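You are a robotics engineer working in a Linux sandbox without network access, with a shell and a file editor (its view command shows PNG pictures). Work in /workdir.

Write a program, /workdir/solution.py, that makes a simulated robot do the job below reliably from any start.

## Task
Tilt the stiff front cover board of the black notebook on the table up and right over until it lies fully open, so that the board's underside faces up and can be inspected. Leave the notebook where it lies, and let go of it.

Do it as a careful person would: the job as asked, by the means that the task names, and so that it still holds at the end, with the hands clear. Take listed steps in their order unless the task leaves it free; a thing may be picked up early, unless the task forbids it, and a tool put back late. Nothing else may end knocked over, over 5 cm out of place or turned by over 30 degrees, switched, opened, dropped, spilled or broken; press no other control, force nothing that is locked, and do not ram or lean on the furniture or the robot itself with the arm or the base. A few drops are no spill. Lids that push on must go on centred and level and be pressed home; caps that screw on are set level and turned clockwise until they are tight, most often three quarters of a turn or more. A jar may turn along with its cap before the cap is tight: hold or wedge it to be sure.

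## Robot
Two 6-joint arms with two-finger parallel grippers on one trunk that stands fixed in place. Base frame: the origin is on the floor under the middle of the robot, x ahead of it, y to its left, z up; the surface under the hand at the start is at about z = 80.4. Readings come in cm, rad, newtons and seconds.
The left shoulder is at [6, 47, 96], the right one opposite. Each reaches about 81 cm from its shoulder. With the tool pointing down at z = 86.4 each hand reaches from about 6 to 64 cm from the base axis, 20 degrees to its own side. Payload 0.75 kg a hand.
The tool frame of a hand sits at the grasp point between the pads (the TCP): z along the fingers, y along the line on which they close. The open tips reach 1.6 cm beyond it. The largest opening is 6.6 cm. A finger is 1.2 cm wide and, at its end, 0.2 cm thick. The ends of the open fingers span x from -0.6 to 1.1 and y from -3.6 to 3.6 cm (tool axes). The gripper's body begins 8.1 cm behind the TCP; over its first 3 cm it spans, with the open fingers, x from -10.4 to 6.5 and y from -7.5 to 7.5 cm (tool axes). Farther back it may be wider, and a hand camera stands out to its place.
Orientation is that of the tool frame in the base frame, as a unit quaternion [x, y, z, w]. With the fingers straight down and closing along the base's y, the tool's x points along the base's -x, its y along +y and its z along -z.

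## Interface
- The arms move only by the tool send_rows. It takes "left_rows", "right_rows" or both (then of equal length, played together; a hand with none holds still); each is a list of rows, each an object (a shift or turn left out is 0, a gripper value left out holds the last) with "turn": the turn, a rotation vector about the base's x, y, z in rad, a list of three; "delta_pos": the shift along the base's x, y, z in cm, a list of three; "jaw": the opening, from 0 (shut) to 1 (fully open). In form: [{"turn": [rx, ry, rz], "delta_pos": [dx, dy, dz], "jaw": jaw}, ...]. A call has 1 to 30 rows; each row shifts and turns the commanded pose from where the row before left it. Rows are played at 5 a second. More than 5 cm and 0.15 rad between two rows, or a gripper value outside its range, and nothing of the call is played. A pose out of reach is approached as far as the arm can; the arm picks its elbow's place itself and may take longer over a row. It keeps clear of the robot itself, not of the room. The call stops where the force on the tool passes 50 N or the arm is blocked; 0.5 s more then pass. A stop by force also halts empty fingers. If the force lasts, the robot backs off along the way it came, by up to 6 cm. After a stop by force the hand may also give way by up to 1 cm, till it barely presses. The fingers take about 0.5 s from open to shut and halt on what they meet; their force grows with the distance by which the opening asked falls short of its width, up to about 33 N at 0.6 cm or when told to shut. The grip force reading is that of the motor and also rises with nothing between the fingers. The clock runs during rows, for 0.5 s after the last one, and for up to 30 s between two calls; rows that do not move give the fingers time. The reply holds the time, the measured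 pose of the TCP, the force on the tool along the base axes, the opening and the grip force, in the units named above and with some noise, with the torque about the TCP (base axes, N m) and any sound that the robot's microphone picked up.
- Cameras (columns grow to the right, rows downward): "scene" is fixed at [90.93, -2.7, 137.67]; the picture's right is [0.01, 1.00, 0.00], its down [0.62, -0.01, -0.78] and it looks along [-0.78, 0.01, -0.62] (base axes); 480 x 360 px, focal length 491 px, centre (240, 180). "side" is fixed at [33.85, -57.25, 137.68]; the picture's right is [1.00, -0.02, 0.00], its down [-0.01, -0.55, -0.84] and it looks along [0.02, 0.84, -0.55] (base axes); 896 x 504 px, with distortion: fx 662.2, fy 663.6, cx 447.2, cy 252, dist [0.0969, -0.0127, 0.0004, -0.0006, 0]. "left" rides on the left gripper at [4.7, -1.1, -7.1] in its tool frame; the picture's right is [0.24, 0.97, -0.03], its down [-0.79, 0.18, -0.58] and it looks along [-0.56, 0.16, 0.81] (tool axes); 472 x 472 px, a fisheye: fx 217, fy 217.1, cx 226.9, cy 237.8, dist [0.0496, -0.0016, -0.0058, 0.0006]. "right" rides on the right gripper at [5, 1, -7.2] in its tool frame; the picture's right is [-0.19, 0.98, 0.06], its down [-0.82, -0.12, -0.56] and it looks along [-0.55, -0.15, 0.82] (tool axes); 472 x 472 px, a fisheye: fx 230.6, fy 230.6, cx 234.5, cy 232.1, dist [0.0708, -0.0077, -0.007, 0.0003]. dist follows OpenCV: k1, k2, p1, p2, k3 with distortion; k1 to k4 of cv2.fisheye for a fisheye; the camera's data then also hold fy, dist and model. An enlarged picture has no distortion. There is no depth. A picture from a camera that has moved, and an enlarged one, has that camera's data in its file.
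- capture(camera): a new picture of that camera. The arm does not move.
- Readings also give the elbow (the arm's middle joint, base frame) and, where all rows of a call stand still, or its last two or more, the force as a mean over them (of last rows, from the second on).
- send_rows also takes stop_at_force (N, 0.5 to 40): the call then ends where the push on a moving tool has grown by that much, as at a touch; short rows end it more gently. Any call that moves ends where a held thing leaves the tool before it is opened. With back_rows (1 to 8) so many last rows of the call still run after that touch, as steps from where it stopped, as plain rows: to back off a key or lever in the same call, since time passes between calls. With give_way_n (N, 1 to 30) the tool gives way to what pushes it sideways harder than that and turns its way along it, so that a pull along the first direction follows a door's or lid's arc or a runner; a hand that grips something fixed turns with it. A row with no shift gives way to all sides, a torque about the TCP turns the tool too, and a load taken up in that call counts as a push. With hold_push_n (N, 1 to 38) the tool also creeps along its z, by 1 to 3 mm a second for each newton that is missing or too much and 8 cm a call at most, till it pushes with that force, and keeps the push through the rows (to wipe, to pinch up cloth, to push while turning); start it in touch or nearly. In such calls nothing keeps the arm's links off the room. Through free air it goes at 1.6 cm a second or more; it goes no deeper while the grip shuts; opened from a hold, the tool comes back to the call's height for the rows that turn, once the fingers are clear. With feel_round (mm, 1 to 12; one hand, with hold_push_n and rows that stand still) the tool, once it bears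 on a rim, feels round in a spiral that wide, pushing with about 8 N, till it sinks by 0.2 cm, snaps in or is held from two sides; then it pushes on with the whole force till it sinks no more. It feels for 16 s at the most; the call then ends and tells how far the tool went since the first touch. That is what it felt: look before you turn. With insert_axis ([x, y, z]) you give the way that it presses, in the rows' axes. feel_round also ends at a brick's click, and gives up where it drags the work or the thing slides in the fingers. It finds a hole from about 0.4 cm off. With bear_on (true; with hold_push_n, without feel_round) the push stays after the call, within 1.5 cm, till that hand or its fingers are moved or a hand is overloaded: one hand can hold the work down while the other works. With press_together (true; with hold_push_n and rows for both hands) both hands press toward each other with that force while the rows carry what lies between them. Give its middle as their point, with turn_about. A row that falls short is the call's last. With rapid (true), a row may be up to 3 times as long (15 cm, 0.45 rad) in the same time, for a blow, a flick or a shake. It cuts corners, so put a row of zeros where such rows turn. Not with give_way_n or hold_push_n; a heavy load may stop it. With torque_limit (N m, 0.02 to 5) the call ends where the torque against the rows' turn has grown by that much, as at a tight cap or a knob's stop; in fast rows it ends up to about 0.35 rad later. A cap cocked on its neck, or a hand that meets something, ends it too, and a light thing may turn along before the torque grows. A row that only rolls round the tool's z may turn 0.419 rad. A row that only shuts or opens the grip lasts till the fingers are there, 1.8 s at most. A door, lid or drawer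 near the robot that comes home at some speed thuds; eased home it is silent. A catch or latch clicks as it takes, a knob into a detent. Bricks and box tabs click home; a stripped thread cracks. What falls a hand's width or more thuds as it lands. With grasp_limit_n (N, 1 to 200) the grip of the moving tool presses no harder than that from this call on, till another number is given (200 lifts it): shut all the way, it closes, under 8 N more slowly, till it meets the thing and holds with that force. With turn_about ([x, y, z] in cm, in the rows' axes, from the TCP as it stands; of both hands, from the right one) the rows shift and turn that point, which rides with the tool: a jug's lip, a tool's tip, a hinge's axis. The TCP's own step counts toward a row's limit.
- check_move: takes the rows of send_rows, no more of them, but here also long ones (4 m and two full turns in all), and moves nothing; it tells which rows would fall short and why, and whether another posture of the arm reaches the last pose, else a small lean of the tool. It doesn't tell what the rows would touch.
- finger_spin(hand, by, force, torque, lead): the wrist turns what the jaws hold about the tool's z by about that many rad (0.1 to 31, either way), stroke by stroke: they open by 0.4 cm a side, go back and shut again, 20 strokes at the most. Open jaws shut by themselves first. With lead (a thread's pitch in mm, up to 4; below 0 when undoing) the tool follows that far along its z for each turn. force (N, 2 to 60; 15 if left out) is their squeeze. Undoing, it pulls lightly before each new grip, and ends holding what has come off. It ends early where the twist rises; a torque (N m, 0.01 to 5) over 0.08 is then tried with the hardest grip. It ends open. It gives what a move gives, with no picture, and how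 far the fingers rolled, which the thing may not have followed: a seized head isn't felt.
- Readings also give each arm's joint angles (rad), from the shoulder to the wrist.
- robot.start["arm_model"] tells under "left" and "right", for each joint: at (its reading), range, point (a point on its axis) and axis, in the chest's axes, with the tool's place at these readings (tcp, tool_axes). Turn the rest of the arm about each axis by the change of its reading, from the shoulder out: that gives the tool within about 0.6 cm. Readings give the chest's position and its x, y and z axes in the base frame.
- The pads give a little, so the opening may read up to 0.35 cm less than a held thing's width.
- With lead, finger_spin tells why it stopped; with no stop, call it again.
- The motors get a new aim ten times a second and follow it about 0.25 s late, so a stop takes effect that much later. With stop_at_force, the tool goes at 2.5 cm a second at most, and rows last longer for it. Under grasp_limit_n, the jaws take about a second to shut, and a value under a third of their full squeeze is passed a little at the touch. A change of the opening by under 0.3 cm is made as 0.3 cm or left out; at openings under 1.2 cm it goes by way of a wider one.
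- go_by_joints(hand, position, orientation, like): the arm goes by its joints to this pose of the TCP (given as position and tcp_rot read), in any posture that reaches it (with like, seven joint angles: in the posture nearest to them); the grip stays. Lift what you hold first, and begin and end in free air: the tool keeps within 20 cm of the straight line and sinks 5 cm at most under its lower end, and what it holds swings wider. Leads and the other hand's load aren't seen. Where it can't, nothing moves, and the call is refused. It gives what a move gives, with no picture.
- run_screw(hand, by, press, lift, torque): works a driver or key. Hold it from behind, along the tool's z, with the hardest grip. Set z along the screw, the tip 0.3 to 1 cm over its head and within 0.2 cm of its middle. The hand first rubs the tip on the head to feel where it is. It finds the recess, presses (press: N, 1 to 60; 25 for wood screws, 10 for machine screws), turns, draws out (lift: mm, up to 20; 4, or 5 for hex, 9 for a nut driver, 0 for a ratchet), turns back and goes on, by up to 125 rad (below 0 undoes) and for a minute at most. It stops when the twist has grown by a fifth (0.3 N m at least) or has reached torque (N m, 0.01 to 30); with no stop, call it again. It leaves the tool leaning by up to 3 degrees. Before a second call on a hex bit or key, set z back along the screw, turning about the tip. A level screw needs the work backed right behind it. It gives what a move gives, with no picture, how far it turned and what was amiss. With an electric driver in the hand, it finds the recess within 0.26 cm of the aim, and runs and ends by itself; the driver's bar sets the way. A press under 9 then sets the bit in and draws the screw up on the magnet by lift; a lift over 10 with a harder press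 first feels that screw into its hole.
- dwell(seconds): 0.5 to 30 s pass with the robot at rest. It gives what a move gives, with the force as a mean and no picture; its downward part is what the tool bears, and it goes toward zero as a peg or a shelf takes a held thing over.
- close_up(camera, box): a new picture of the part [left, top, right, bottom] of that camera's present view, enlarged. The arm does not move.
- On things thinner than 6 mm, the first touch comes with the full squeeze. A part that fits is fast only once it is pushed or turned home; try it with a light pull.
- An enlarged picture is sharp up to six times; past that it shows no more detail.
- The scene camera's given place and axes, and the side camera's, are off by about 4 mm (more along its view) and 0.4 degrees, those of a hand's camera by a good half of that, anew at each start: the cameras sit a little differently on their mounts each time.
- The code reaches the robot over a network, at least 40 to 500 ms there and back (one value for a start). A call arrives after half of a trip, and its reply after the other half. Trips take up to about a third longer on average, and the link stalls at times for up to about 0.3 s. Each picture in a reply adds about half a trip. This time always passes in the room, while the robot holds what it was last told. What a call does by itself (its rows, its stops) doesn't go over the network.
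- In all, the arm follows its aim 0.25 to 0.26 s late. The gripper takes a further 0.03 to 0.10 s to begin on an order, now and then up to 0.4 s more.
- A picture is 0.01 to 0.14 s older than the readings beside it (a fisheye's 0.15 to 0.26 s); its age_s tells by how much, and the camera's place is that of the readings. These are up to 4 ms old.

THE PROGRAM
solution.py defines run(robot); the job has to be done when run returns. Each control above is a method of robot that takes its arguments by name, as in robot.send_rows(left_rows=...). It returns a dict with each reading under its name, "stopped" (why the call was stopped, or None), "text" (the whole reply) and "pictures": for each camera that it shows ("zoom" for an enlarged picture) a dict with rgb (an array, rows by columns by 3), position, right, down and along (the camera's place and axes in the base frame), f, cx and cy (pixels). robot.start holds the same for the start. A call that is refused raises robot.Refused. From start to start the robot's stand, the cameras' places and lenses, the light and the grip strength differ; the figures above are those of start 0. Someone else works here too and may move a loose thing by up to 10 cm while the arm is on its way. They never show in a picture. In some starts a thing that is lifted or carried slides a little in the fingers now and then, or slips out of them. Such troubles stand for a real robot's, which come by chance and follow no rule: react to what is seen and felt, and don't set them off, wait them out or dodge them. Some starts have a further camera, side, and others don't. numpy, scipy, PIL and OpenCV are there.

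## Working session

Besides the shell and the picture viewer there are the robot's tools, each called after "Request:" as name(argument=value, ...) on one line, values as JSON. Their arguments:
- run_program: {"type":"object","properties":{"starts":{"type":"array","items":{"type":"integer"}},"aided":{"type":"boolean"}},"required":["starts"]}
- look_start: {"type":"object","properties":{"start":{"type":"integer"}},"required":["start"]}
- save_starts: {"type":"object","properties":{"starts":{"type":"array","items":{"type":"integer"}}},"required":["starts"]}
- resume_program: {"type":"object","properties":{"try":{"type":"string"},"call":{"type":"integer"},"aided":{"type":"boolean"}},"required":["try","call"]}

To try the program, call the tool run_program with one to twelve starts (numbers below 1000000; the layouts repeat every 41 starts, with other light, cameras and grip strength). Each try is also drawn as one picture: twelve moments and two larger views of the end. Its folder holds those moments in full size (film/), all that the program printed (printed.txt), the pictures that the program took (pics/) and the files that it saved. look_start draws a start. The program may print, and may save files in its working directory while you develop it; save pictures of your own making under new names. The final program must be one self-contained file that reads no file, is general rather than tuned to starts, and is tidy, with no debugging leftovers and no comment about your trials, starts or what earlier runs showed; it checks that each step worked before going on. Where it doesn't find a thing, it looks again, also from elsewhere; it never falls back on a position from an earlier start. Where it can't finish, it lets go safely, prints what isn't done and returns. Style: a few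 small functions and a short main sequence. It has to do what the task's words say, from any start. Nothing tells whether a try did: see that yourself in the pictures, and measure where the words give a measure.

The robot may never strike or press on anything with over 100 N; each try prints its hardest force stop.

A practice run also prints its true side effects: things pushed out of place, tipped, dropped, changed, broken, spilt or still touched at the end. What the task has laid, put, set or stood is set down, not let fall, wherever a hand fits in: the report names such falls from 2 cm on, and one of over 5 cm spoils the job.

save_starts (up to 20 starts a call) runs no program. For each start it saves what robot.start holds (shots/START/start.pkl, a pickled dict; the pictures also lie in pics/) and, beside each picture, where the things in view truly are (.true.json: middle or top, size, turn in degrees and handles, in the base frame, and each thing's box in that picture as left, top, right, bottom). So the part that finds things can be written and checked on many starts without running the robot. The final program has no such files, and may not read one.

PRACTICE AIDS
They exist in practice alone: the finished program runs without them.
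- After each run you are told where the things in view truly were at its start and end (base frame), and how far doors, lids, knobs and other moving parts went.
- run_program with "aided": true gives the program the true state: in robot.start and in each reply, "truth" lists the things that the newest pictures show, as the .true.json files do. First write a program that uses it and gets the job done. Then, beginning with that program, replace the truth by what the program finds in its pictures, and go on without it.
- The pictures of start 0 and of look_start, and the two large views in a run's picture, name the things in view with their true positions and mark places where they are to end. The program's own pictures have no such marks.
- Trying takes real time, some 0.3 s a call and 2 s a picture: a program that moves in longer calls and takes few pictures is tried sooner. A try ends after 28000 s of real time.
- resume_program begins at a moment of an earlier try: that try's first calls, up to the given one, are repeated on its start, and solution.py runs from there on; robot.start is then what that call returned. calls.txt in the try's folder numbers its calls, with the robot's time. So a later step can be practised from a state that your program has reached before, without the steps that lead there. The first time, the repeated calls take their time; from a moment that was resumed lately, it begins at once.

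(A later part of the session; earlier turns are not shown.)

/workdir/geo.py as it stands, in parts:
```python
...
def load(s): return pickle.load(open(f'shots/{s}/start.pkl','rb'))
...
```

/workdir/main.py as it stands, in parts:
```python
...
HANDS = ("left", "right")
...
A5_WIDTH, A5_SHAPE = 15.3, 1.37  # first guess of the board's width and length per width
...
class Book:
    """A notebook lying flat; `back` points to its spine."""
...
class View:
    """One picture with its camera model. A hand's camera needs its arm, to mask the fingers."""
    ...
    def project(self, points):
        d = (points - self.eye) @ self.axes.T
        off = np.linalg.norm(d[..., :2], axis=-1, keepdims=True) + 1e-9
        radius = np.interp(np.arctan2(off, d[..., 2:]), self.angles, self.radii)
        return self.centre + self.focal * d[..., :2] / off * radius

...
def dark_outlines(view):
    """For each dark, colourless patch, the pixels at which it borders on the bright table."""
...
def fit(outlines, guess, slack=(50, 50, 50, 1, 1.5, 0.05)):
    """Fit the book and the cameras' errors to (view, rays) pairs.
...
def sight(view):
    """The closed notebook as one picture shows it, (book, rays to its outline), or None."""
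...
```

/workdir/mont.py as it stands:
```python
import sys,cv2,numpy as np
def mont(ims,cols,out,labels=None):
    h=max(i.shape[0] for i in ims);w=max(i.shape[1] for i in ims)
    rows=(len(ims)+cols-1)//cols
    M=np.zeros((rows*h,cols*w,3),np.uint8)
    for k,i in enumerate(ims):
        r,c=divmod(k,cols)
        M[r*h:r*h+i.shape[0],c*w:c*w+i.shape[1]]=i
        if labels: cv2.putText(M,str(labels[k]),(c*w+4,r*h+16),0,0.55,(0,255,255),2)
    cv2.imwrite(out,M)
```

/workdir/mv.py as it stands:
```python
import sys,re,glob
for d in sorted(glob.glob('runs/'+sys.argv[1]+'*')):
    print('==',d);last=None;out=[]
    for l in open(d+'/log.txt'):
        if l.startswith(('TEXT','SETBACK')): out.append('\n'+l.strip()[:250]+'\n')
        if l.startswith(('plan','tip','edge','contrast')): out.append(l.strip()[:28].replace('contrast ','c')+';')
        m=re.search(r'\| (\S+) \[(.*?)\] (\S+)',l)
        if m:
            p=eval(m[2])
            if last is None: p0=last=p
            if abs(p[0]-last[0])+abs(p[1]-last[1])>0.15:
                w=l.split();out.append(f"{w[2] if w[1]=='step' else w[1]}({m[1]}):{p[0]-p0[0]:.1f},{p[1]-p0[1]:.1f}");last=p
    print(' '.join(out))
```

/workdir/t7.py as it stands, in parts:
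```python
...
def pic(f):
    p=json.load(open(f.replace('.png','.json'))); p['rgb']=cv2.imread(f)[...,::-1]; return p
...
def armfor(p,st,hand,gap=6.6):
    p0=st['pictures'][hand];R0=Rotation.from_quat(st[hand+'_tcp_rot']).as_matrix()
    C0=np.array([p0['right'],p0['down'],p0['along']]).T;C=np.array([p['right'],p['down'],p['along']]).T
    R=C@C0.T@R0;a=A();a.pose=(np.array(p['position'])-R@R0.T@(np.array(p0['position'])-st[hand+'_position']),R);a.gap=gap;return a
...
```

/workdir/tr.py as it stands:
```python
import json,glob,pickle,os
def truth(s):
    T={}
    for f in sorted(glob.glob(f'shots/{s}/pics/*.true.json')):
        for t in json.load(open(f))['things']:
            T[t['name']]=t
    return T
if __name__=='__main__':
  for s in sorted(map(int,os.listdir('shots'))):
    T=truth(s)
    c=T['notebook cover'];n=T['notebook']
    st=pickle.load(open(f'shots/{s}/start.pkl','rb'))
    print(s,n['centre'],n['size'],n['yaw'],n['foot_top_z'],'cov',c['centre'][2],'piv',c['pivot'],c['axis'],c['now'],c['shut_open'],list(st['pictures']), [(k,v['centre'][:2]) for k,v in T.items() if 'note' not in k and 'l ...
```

Request:
run_program(starts=[42,43,34,37,39,48,166,54], aided=true)

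```text
start 42: the program ran to its end; ended at 153 s after 113 calls; force stops 0; side effects: none; picture: runs/018_start42/film.png
truly, at the start (base frame, cm): notebook cover middle [31.5, -0.2, 73.1], turned to -0.0 degrees (shut 0.0, open 180.0); red bangle middle [48.8, 20.6, 72.6], turned 97.0 degrees; notebook middle [31.5, -0.2, 72.5], turned -173.0 degrees; jewelry box lid middle [52.5, -30.9, 78.3], turned to -0.0 degrees (shut 0.0, open 102.0); jewelry box middle [52.5, -30.9, 74.8], turned 82.0 degrees; gray sock middle [67.8, 3.7, 72.8], its own corners (two of the hem, then the upper outer ends) [[82.7, -6.7, 73.1], [70.4, 11.1, 72.8], [50.7, 9.4, 72.8], [51.5, 2.8, 73.1]], the middle of its top edge [73.4, 1.7, 72.3], 100% lying open
truly, at the end (base frame, cm): notebook cover middle [45.5, 2.0, 73.0], turned to 179.6 degrees (shut 0.0, open 180.0); jewelry box lid middle [53.3, -32.9, 78.3], turned to -0.0 degrees (shut 0.0, open 102.0); jewelry box middle [53.4, -32.9, 74.8], turned 85.0 degrees; red bangle middle [48.8, 20.6, 72.6], turned 97.0 degrees
truly, parts that move: notebook cover turns from 0 (shut) to 180 (open) degrees: -0 at the start, -0 to 179.6 on the way, 179.6 at the end; jewelry box lid turns from 0 (shut) to 102 (open) degrees: -0 at the start, -0 to -0 on the way, -0 at the end
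The cover lies fully open.

start 43: the program ran to its end; ended at 47 s after 27 calls; force stops 0; side effects: none; picture: runs/018_start43/film.png
truly, at the start (base frame, cm): notebook cover middle [40.4, 67.4, 77.7], turned to -0.0 degrees (shut 0.0, open 180.0); jewelry box lid middle [56.4, 37.2, 83.0], turned to -0.0 degrees (shut 0.0, open 102.0); jewelry box middle [56.5, 37.2, 79.3], turned 65.0 degrees; notebook middle [40.4, 67.4, 77.0], turned -179.0 degrees
truly, at the end (base frame, cm): notebook cover middle [40.4, 67.4, 77.7], turned to -0.0 degrees (shut 0.0, open 180.0); jewelry box lid middle [56.4, 37.2, 83.0], turned to -0.0 degrees (shut 0.0, open 102.0); jewelry box middle [56.5, 37.2, 79.3], turned 65.0 degrees
truly, parts that move: notebook cover turns from 0 (shut) to 180 (open) degrees: -0 at the start, -0 to -0 on the way, -0 at the end; jewelry box lid turns from 0 (shut) to 102 (open) degrees: -0 at the start, -0 to -0 on the way, -0 at the end
Not done: the cover is not laid fully open, as neither hand has a free way to turn the cover.

start 34: the program ran to its end; ended at 165 s after 112 calls; force stops 0; side effects: none; picture: runs/018_start34/film.png
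truly, at the start (base frame, cm): notebook cover middle [40.8, -0.1, 84.2], turned to -0.0 degrees (shut 0.0, open 180.0); notebook middle [40.8, -0.1, 83.5], turned 179.0 degrees; jewelry box lid middle [57.9, -31.2, 90.1], turned to -0.0 degrees (shut 0.0, open 102.0); red bangle middle [63.6, 20.8, 83.5], turned 89.0 degrees; jewelry box middle [58.0, -31.2, 86.1], turned 75.0 degrees
truly, at the end (base frame, cm): notebook cover middle [57.1, -1.5, 84.0], turned to 179.4 degrees (shut 0.0, open 180.0); jewelry box lid middle [57.9, -31.2, 90.1], turned to -0.0 degrees (shut 0.0, open 102.0); jewelry box middle [58.0, -31.2, 86.1], turned 75.0 degrees; notebook middle [40.8, -1.3, 83.5], turned 179.0 degrees; red bangle middle [63.6, 20.8, 83.5], turned 89.0 degrees
truly, parts that move: notebook cover turns from 0 (shut) to 180 (open) degrees: -0 at the start, -0 to 179.4 on the way, 179.4 at the end; jewelry box lid turns from 0 (shut) to 102 (open) degrees: -0 at the start, -0 to -0 on the way, -0 at the end
The cover lies fully open.

start 37: the program ran to its end; ended at 437 s after 349 calls; force stops 0; side effects: none; picture: runs/018_start37/film.png
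truly, at the start (base frame, cm): notebook cover middle [36.4, 3.1, 75.1], turned to -0.0 degrees (shut 0.0, open 180.0); red bangle middle [55.8, 22.6, 74.6], turned 92.0 degrees; notebook middle [36.4, 3.1, 74.5], turned -178.0 degrees; jewelry box lid middle [53.2, -26.8, 80.4], turned to -0.0 degrees (shut 0.0, open 102.0); jewelry box middle [53.3, -26.8, 76.9], turned 133.0 degrees; right table drawer middle [42.4, 1.3, 63.5], slid to -0.0 (shut 0.0, open 31.4); gray sock middle [73.7, 3.8, 74.8], its own corners (two of the hem, then the upper outer ends) [[87.9, -8.3, 75.1], [77.0, 11.0, 74.7], [56.7, 11.1, 74.8], [56.9, 4.2, 75.1]], the middle of its top edge [79.2, 1.2, 74.2], 100% lying open
truly, at the end (base frame, cm): notebook cover middle [36.9, 0.1, 75.1], turned to -0.0 degrees (shut 0.0, open 180.0); jewelry box lid middle [53.2, -26.8, 80.4], turned to -0.0 degrees (shut 0.0, open 102.0); jewelry box middle [53.3, -26.8, 76.9], turned 133.0 degrees; red bangle middle [55.8, 22.6, 74.6], turned 92.0 degrees
truly, parts that move: notebook cover turns from 0 (shut) to 180 (open) degrees: -0 at the start, -0 to 20.5 on the way, -0 at the end; jewelry box lid turns from 0 (shut) to 102 (open) degrees: -0 at the start, -0 to -0 on the way, -0 at the end; right table drawer slides from 0 (shut) to 314 (open) mm: -0 at the start, -0 to -0 on the way, -0 at the end
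Setback: the cover did not come along with the fingers.
Setback: the cover did not come along with the fingers.
Setback: the cover did not come along with the fingers.
Setback: the cover did not come along with the fingers.
Setback: the cover did not come along with the fingers.
Not done: the cover still lies shut.

start 39: the program ran to its end; ended at 180 s after 122 calls; force stops 0; side effects: none; picture: runs/018_start39/film.png
truly, at the start (base frame, cm): notebook cover middle [39.1, -2.2, 84.0], turned to -0.0 degrees (shut 0.0, open 180.0); notebook middle [39.1, -2.2, 83.4], turned 178.0 degrees; red bangle middle [62.2, 18.6, 83.4], turned 88.0 degrees; jewelry box lid middle [53.9, -39.2, 90.0], turned to -0.0 degrees (shut 0.0, open 102.0)
truly, at the end (base frame, cm): notebook cover middle [55.3, -2.4, 83.9], turned to 179.4 degrees (shut 0.0, open 180.0); jewelry box lid middle [53.7, -41.0, 90.0], turned to -0.0 degrees (shut 0.0, open 102.0); jewelry box middle [53.7, -41.0, 86.0], turned 71.0 degrees; notebook middle [39.1, -1.9, 83.4], turned 178.0 degrees; red bangle middle [62.2, 18.6, 83.4], turned 88.0 degrees
truly, parts that move: notebook cover turns from 0 (shut) to 180 (open) degrees: -0 at the start, -0 to 179.4 on the way, 179.4 at the end; jewelry box lid turns from 0 (shut) to 102 (open) degrees: -0 at the start, -0 to -0 on the way, -0 at the end; right table drawer slides from 0 (shut) to 353 (open) mm: -0 at the start, -0 to -0 on the way, -0 at the end
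The cover lies fully open.

start 48: the program ran to its end; ended at 130 s after 104 calls; force stops 0; side effects: none; picture: runs/018_start48/film.png
truly, at the start (base frame, cm): notebook cover middle [30.8, 2.2, 75.5], turned to -0.0 degrees (shut 0.0, open 180.0); red bangle middle [48.8, 23.5, 74.9], turned 96.0 degrees; jewelry box lid middle [46.4, -29.1, 80.8], turned to -0.0 degrees (shut 0.0, open 102.0); notebook middle [30.8, 2.2, 74.8], turned -174.0 degrees; jewelry box middle [46.5, -29.1, 77.2], turned 121.0 degrees; gray sock middle [68.2, 6.0, 75.1], its own corners (two of the hem, then the upper outer ends) [[83.5, -4.9, 75.4], [71.0, 13.6, 75.0], [50.6, 11.9, 75.1], [51.4, 5.1, 75.4]], the middle of its top edge [74.0, 3.8, 74.5], 100% lying open
truly, at the end (base frame, cm): notebook cover middle [46.5, 2.3, 75.3], turned to 179.9 degrees (shut 0.0, open 180.0); jewelry box lid middle [46.4, -29.1, 80.8], turned to -0.0 degrees (shut 0.0, open 102.0); jewelry box middle [46.5, -29.1, 77.2], turned 121.0 degrees; red bangle middle [48.8, 23.5, 74.9], turned 96.0 degrees; notebook middle [30.9, 0.8, 74.8], turned -174.0 degrees
truly, parts that move: notebook cover turns from 0 (shut) to 180 (open) degrees: -0 at the start, -0 to 179.9 on the way, 179.9 at the end; jewelry box lid turns from 0 (shut) to 102 (open) degrees: -0 at the start, -0 to -0 on the way, -0 at the end
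The cover lies fully open.

start 166: the program ran to its end; ended at 53 s after 28 calls; force stops 0; side effects: none; picture: runs/018_start166/film.png
truly, at the start (base frame, cm): notebook cover middle [40.4, 67.4, 77.7], turned to -0.0 degrees (shut 0.0, open 180.0); jewelry box lid middle [56.4, 37.2, 83.0], turned to -0.0 degrees (shut 0.0, open 102.0); jewelry box middle [56.4, 37.2, 79.3], turned 65.0 degrees; notebook middle [40.4, 67.4, 77.0], turned -179.0 degrees
truly, at the end (base frame, cm): notebook cover middle [40.4, 67.4, 77.7], turned to -0.0 degrees (shut 0.0, open 180.0); jewelry box lid middle [56.4, 37.2, 83.0], turned to -0.0 degrees (shut 0.0, open 102.0); jewelry box middle [56.4, 37.2, 79.3], turned 65.0 degrees
truly, parts that move: notebook cover turns from 0 (shut) to 180 (open) degrees: -0 at the start, -0 to -0 on the way, -0 at the end; jewelry box lid turns from 0 (shut) to 102 (open) degrees: -0 at the start, -0 to -0 on the way, -0 at the end
Not done: the cover is not laid fully open, as the closed notebook is not to be seen.

start 54: the program ran to its end; ended at 144 s after 103 calls; force stops 0; side effects: none; picture: runs/018_start54/film.png
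truly, at the start (base frame, cm): notebook cover middle [31.7, -4.0, 73.9], turned to -0.0 degrees (shut 0.0, open 180.0); jewelry box lid middle [46.3, -31.7, 79.2], turned to -0.0 degrees (shut 0.0, open 102.0); jewelry box middle [46.4, -31.7, 75.7], turned 108.0 degrees; notebook middle [31.7, -4.0, 73.3], turned 175.0 degrees; red bangle middle [52.7, 13.0, 73.4], turned 85.0 degrees; gray sock middle [68.0, -7.2, 73.6], its own corners (two of the hem, then the upper outer ends) [[80.6, -20.4, 73.9], [72.0, -0.5, 73.6], [52.4, 1.7, 73.7], [51.8, -5.0, 73.9]], the middle of its top edge [73.2, -10.3, 73.1], 100% lying open; jeans middle [80.7, -35.9, 73.7], its own corners (two of the hem, then the upper outer ends) [[58.8, -23.1, 73.0], [58.7, -24.2, 73.7], [58.2, -30.9, 74.3], [59.4, -30.0, 74.3]], the middle of its top edge [58.2, -47.7, 74.2], 31% lying open
truly, at the end (base frame, cm): notebook cover middle [45.4, -5.8, 73.8], turned to 179.4 degrees (shut 0.0, open 180.0); jewelry box lid middle [46.3, -31.7, 79.2], turned to -0.0 degrees (shut 0.0, open 102.0); jewelry box middle [46.4, -31.7, 75.7], turned 108.0 degrees; notebook middle [31.7, -4.7, 73.3], turned 175.0 degrees; red bangle middle [52.7, 13.0, 73.4], turned 85.0 degrees
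truly, parts that move: notebook cover turns from 0 (shut) to 180 (open) degrees: -0 at the start, -0 to 179.4 on the way, 179.4 at the end; jewelry box lid turns from 0 (shut) to 102 (open) degrees: -0 at the start, -0 to -0 on the way, -0 at the end
The cover lies fully open.
```

```bash
cd /workdir && for s in 42 43 34 39 48 54 166; do echo == $s; grep -E "^(tri|cand|plan|check)" runs/018_start$s/log.txt | cut -c1-60 | tr '\n' ';'; echo; done; python3 mv.py 018_start37 | cut -c1-330; grep -E "^(tri|aim|found)|deg|tip|edge|bes-|bes0" runs/018_start37/log.txt | head -32 | cut -c1-130
```

```text
== 42
tri None;tri [31.7  -0.04 72.86  0.08 14.1   1.35];cand left 1 0.35 0.071;cand left -1 3.31 0.098;cand right 1 4.21 0.138;cand right -1 0.31 0.027;cand left 1 0.35 0.071;cand left -1 3.31 0.098;cand right 1 4.21 0.138;cand right -1 0.31 0.027;check every row is in reach;plan right -1 0.31 0 [0.7  0.71 0.72 0.71 0.68 0.63 0.59 0.5;tri [31.36 -0.76 71.    0.09 14.54  1.36];
== 43
tri None;tri None;tri None;tri [40.81 67.   77.34  0.01 15.58  1.37];cand left 1 1.02 0.089;cand left -1 0.2 0.152;cand left 1 1.02 0.089;check left hand would fall short: row 2, 3, 14 (row 2: joint;check left hand would fall short: row 2, 14 (row 2: joint 5 ;check left hand would fall short: row 14 (row 14: joint 2 at;check left hand would fall short: row 14 (row 14: joint 2 at;
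== 34
tri None;tri [40.46 -0.52 82.71 -0.02 16.2   1.39];cand left 1 0.25 0.0;cand left -1 19.67 0.143;cand right 1 12.92 0.173;cand right -1 0.25 0.125;cand left 1 0.25 0.0;cand left -1 19.67 0.143;cand right -1 0.25 0.125;check every row is in reach;plan left 1 0.25 0 [0.7  0.7  0.7  0.7  0.68 0.63 0.59 0.54 ;tri [41.37 -0.4  83.78 -0.02 15.95  1.38];
== 39
tri None;tri None;tri None;tri None;tri None;tri [39.11 -2.39 82.97 -0.03 16.    1.36];cand left 1 0.29 0.076;cand left -1 21.54 0.154;cand right 1 3.74 0.121;cand right -1 0.26 0.013;cand left 1 0.29 0.076;cand right 1 3.74 0.121;cand right -1 0.26 0.013;check every row is in reach;plan right -1 0.26 0 [0.7  0.7  0.71 0.7  0.68 0.63 0.59 0.5;tri [38.81 -2.75 80.92 -0.03 16.4   1.36];
== 48
tri None;tri [29.97  1.93 75.07  0.1  15.24  1.36];cand left 1 0.35 0.049;cand left -1 2.73 0.107;cand right 1 6.49 0.171;cand right -1 0.31 0.17;cand left 1 0.35 0.049;cand left -1 2.73 0.107;check every row is in reach;plan left 1 0.35 0 [0.7  0.71 0.72 0.7  0.68 0.63 0.59 0.54 ;tri None;
== 54
tri None;tri [31.73 -4.53 73.08 -0.09 13.58  1.37];cand left 1 0.31 0.045;cand left -1 27.36 0.126;cand right 1 2.6 0.112;cand right -1 0.34 0.129;cand left 1 0.31 0.045;cand left -1 27.36 0.126;cand right 1 2.6 0.112;cand right -1 0.34 0.129;check every row is in reach;plan left 1 0.31 0 [0.7  0.72 0.73 0.71 0.68 0.63 0.59 0.54 ;tri [31.7  -4.03 72.7  -0.09 13.62  1.38];
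== 166
tri None;tri None;tri None;tri None;tri None;tri None;
== runs/018_start37
plan left 1 0.3 0 [0.7  0.72; tip [ 0.11 -0.1   0.03]; edge -0.04; deg0(-0.0):0.0,-0.2 deg4(3.3):0.2,-0.6 c48 0.82; 
SETBACK the cover did not come along with the fingers
 plan left 1 0.31 0 [0.7  0.7; tip [ 0.08 -0.07  0.1 ]; edge -0.02; deg4(2.7):0.4,-1.0 deg8(6.9):0.5,-1.1 c48 0.85; 
SETBACK the cover did not come along with the fingers
 plan left 1 0.31 0 [0.7  0.7; tip [ 0.07 -0.06  0.06]; edge -0.02; bes-0.35,0.7(-0.0):0.5,-1.6 c48 0.76; 
SETBACK the cover did not come along with the fingers
 plan left 1 0.31 0 [0.7  0.7; tip [ 0.13 -0.12  0.11]; edge -0.04; bes-0.35,0.7(-0.0):0.5,-2.1 c48 0.76; 
SETBACK the cover did not come along with the fingers
 plan left 1 0.32 0 [0.7  0.7; tip [ 0.09 -0.09  0.1 ]; edge -0.04; bes-0.35,0.7(-0.0):0.5,-2.4 deg0(-0.0):0.5,-2.6 deg6(4.9):0.6,-2.7 c48 0.8; 
SETBACK the cover did not come along with the fingers

tri None
tri [36.32  2.03 73.53  0.03 13.9   1.37]
found [36.32  2.03 73.53  0.03 13.9   1.37]
tri [35.25  2.38 72.58  0.03 14.06  1.36]
aim [35.016, 2.725, 72.71, 0.033, 13.9, 1.363] [-3.34, 2.34, 2.26]
aim [34.664, 2.803, 72.832, 0.033, 13.9, 1.362] [-3.54, 1.56, 3.35]
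aim [34.609, 2.74, 72.973, 0.032, 13.9, 1.362] [-3.18, 1.61, 3.55]
tip [ 0.11 -0.1   0.03]
aim [34.641, 2.795, 72.976, 0.031, 13.9, 1.36] [-3.23, 1.74, 3.43]
edge -0.04
42.4 step bes0.5,0.6 err [-0.06  0.09 -0.  ] gap 6.6 F [-6.1  6.   8.1] | -0.0 [43.3, 3.3, 75.0] -178.0
43.4 step bes0.05,0.6 err [-0.05  0.02 -0.09] gap 6.6 F [-6.3  6.1  7.3] | -0.0 [43.3, 3.3, 75.0] -178.0
44.4 step bes-0.35,0.6 err [-0.02  0.11 -0.06] gap 6.6 F [-6.   6.1  5. ] | -0.0 [43.3, 3.2, 75.0] -178.0
45.5 step deg0 err [-0.12  0.08 -0.24] gap 6.6 F [-5.5  6.   4. ] | -0.0 [43.3, 3.1, 75.0] -178.0
46.7 step deg2 err [-0.32  0.28 -0.2 ] gap 6.6 F [ 3.4 -2.8  4.4] | -0.0 [43.3, 3.1, 75.0] -178.0
47.9 step deg4 err [-0.06 -0.1   0.05] gap 6.6 F [ 2.6 -2.2  6.2] | 3.3 [43.5, 2.7, 75.0] -179.0
49.0 step deg6 err [-0.11  0.08 -0.08] gap 6.6 F [ 2.6 -2.2  5.3] | -0.0 [43.5, 2.7, 75.0] -179.0
50.0 step deg8 err [-0.11 -0.03 -0.05] gap 6.6 F [ 2.8 -2.9  5.7] | -0.0 [43.5, 2.7, 75.0] -179.0
51.0 step deg10 err [-0.03 -0.07  0.02] gap 6.6 F [ 2.6 -2.1  5.3] | -0.0 [43.5, 2.7, 75.0] -179.0
52.2 step deg12 err [ 0.05  0.06 -0.02] gap 6.6 F [ 3.6 -3.2  4.5] | -0.0 [43.5, 2.7, 75.0] -179.0
53.3 step deg14 err [ 0.11 -0.01  0.1 ] gap 6.6 F [ 4.6 -1.4  5.6] | -0.0 [43.5, 2.7, 75.0] -179.0
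54.3 step deg16 err [-0.13 -0.09  0.12] gap 6.6 F [ 3.7 -3.6  5.2] | -0.0 [43.5, 2.7, 75.0] -179.0
55.3 step deg18 err [-0.04 -0.01  0.08] gap 6.6 F [ 3.4 -3.2  5.6] | -0.0 [43.5, 2.7, 75.0] -179.0
56.3 step deg20 err [ 0.02  0.03 -0.01] gap 6.6 F [ 4.3 -2.3  5.7] | -0.0 [43.5, 2.7, 75.0] -179.0
57.3 step deg22 err [-0.05 -0.08 -0.06] gap 6.6 F [ 4.8 -1.   4.5] | -0.0 [43.5, 2.7, 75.0] -179.0
58.4 step deg24 err [-0.08 -0.18 -0.  ] gap 6.6 F [ 4.7 -1.3  5.2] | -0.0 [43.5, 2.7, 75.0] -179.0
59.4 step deg26 err [-0.02 -0.01 -0.04] gap 6.6 F [ 5.1 -1.2  4.9] | -0.0 [43.5, 2.7, 75.0] -179.0
60.4 step deg28 err [ 0.05 -0.05  0.06] gap 6.6 F [ 5.3 -1.4  4.8] | -0.0 [43.5, 2.7, 75.0] -179.0
61.8 step deg32 err [-0.34  0.08 -0.99] gap 6.6 F [ -5.1   3.4 -11.3] | -0.0 [43.5, 2.7, 75.0] -179.0
63.2 step deg36 err [-0.09  0.2  -0.52] gap 6.6 F [ -5.2   2.3 -10.6] | -0.0 [43.5, 2.7, 75.0] -179.0
64.6 step deg40 err [-0.11  0.14 -0.36] gap 6.6 F [ -4.5   1.5 -11.1] | -0.0 [43.5, 2.7, 75.0] -179.0
65.8 step deg44 err [ 0.06  0.06 -0.23] gap 6.6 F [ -4.1   1.4 -12.1] | -0.0 [43.5, 2.7, 75.0] -179.0
```

```bash
cd /workdir && grep -h "^check" runs/018_start43/log.txt | cut -c1-420; grep -h "^check" runs/01[67]*/log.txt | grep short | cut -c1-330; python3 t5.py 43 | tail -9; python3 - <<'E'
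from t7 import *
d='runs/018_start166';st=load(166);I=[];L=[]
for f in sorted(glob.glob(d+'/pics/*.png')):
    c=f.split('_')[-1][:-4]
    if c in('scene','left') and '/000' not in f:
        p=pic(f);v=View(p,armfor(p,st,c) if c=='left' else None);s=sight(v);print(f[-13:],s and s[0].values.round(1),end='; ')
        if c=='left' or len(I)==0: I.append(cv2.resize(cv2.imread(f),None,fx=.7,fy=.7,interpolation=cv2.INTER_AREA));L.append(f[-13:])
mont(I,4,'my/z.png',L)
E
```

```text
check left hand would fall short: row 2, 3, 14 (row 2: joint 5 at its end (1 is at the shoulder); short by 3.0 cm and 0.07 rad; another posture of the arm reaches the last pose)
check left hand would fall short: row 2, 14 (row 2: joint 5 at its end (1 is at the shoulder); short by 0.5 cm and 0.017 rad; another posture of the arm reaches the last pose)
check left hand would fall short: row 14 (row 14: joint 2 at its end (1 is at the shoulder); short by 3.8 cm and 1.169 rad; another posture of the arm reaches the last pose)
check left hand would fall short: row 14 (row 14: joint 2 at its end (1 is at the shoulder); short by 4.0 cm and 1.239 rad; another posture of the arm reaches the last pose)
check left hand would fall short: row 3 (row 3: the arm would meet the robot's body; short by 0.4 cm and 0.0 rad; another posture of the arm reaches the last pose)
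    57.333333333333336 rad 0.68 dip 19 slant 22 obl 7 twist -1 room 4.7 [-0.99  1.1   0.83  1.01  1.96  0.37]
    71.66666666666667 rad 0.64 dip 29 slant 20 obl 8 twist -1 room 5.9 [-0.93  1.1   0.74  0.89  1.91  0.64]
    86.0 rad 0.59 dip 44 slant 16 obl 8 twist -2 room 8.7 [-0.85  1.1   0.62  0.68  1.85  0.89]
    100.33333333333334 rad 0.51 dip 56 slant 8 obl 13 twist -7 room 10.2 [-0.79  1.09  0.6   0.48  1.8   1.07]
    114.66666666666667 rad 0.47 dip 68 slant -12 obl 18 twist -13 room 12.1 [-0.7   1.08  0.6   0.24  1.77  1.19]
    129.0 rad 0.43 dip 74 slant -44 obl 27 twist -22 room 11.3 [-0.63  1.09  0.6   0.05  1.74  1.3 ]
    143.33333333333334 rad 0.47 dip 19 slant 38 obl 38 twist 18 room 3.2 [-0.87  1.1   0.94  1.18  1.58  2.1 ]
    157.66666666666669 rad 0.47 dip 26 slant 41 obl 39 twist 21 room 2.6 [-0.84  1.1   0.92  1.12  1.47  2.36]
    172.0 rad 0.46 dip 39 slant 40 obl 43 twist 21 room 2.8 [-0.78  1.1   0.87  0.92  1.38  2.61]
001_scene.png None; /003_left.png None; 007_scene.png None; /009_left.png None; 013_scene.png None; /015_left.png None; 019_scene.png None; /021_left.png [39.7 66.5 77.5  0.1 15.3  1.4]; 026_scene.png None; /028_left.png None; 032_scene.png None; /034_left.png [38.2 65.9 77.7  0.  15.3  1.4]; 
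```

View /workdir/my/z.png

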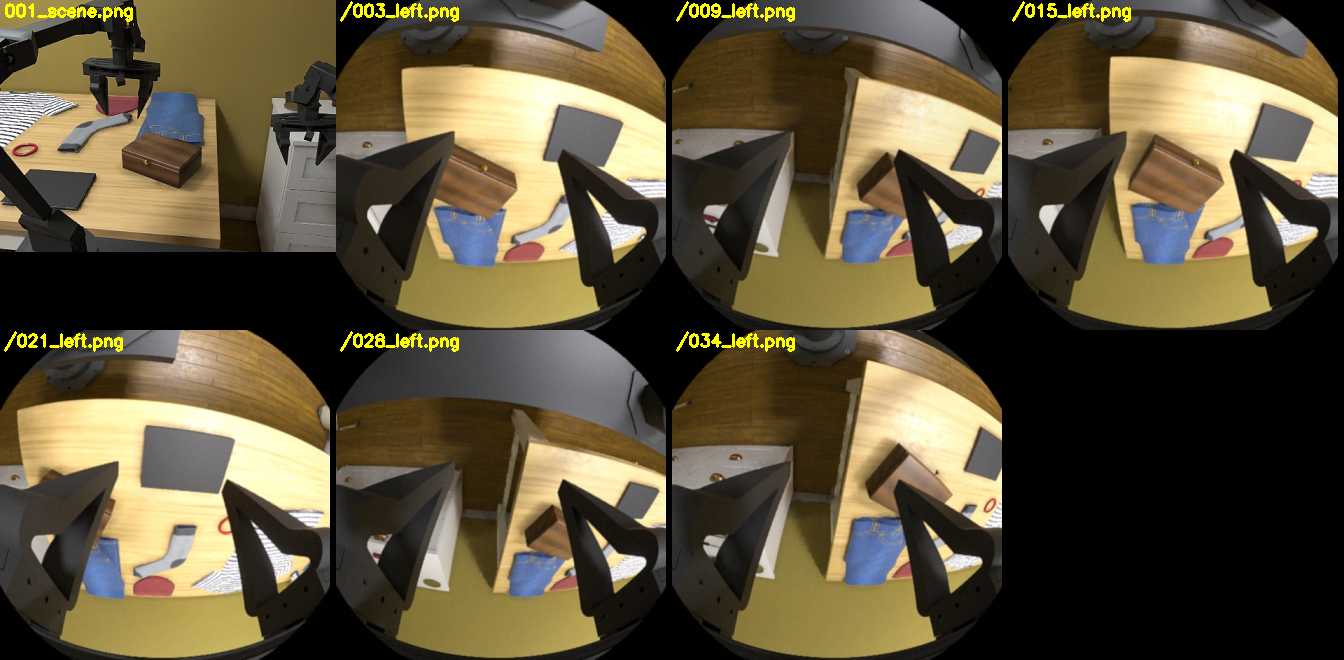

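```bash
cd /workdir && cat > t12.py <<'E'
from t7 import *
np.set_printoptions(precision=2,suppress=True,linewidth=180)
def why(view):
    o=[]
    for edge in dark_outlines(view):
        rays = view.rays(edge[np.linspace(0, len(edge) - 1, 160).astype(int)])
        if rays[:, 2].max() > -0.08: continue
        centre, size, angle = cv2.minAreaRect(np.float32(rays[:, :2] / -rays[:, 2:]))
        yaw = np.radians((angle + 90 * (size[0] < size[1])) % 180 - 90)
        foot = view.eye + np.r_[centre, -1] * A5_WIDTH * (1 + A5_SHAPE) / sum(size)
        if min(size) < 0.45 * max(size) or not (15 < foot[0] < 85 and 45 < foot[2] < 105): o.append(('pre',len(edge),foot,round(min(size)/max(size),2)));continue
        book, [(_, pixels)] = fit([(view, rays)], Book(*foot, yaw, A5_WIDTH, A5_SHAPE))
        on = np.abs(pixels.max(1)) < 1.5
        corners = view.project(book.corners())
        sides = np.abs(corners - np.roll(corners, -1, 0)).max(1)
        seen = np.bincount(pixels.argmax(1)[on], minlength=4) * len(edge) / len(rays) / sides
        o.append((book.values,round(on.mean(),2),seen))
    return o
I=[]
for a in sys.argv[1:]:
    d,n=a.split(':');f=f'runs/{d}/pics/{n}.png';c=n[4:];p=pic(f);v=View(p,armfor(p,load(int(d.split('start')[1])),c) if c in HANDS else None)
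    print(a,v.wood,why(v));i=cv2.imread(f);i[v.hidden>0,1]+=40
    dark = (v.warmth < 0.4 * (v.wood[0] - v.wood[2])) & (v.red < 0.75 * v.wood[0])&(v.hidden==0); i[dark,0]=200
    for e in dark_outlines(v):
        for q in e: cv2.circle(i,tuple(np.int32(q)),1,(0,0,255),-1)
    I.append(i)
mont(I,3,'my/z.png')
E
python3 t12.py 018_start166:003_left 018_start166:009_left 018_start166:015_left
```

```text
018_start166:003_left [253.74 231.13 162.7 ] [('pre', 274, array([15.71, 52.3 , 93.84]), 0.24), (array([38.64, 66.29, 77.26,  0.05, 15.29,  1.36]), np.float64(1.0), array([0.99, 0.13, 0.71, 1.01]))]
018_start166:009_left [189.49 162.7  110.55] [('pre', 268, array([19.9 , 17.64, 99.5 ]), 0.01), (array([37.7 , 66.94, 76.79,  0.05, 15.29,  1.37]), np.float64(1.0), array([0.71, 0.  , 0.93, 0.95]))]
018_start166:015_left [240.53 209.97 149.36] [('pre', 300, array([21.03, 39.13, 97.33]), 0.13), (array([38.38, 66.46, 75.89,  0.05, 15.28,  1.37]), np.float64(1.0), array([0.78, 0.02, 0.97, 0.99]))]
```

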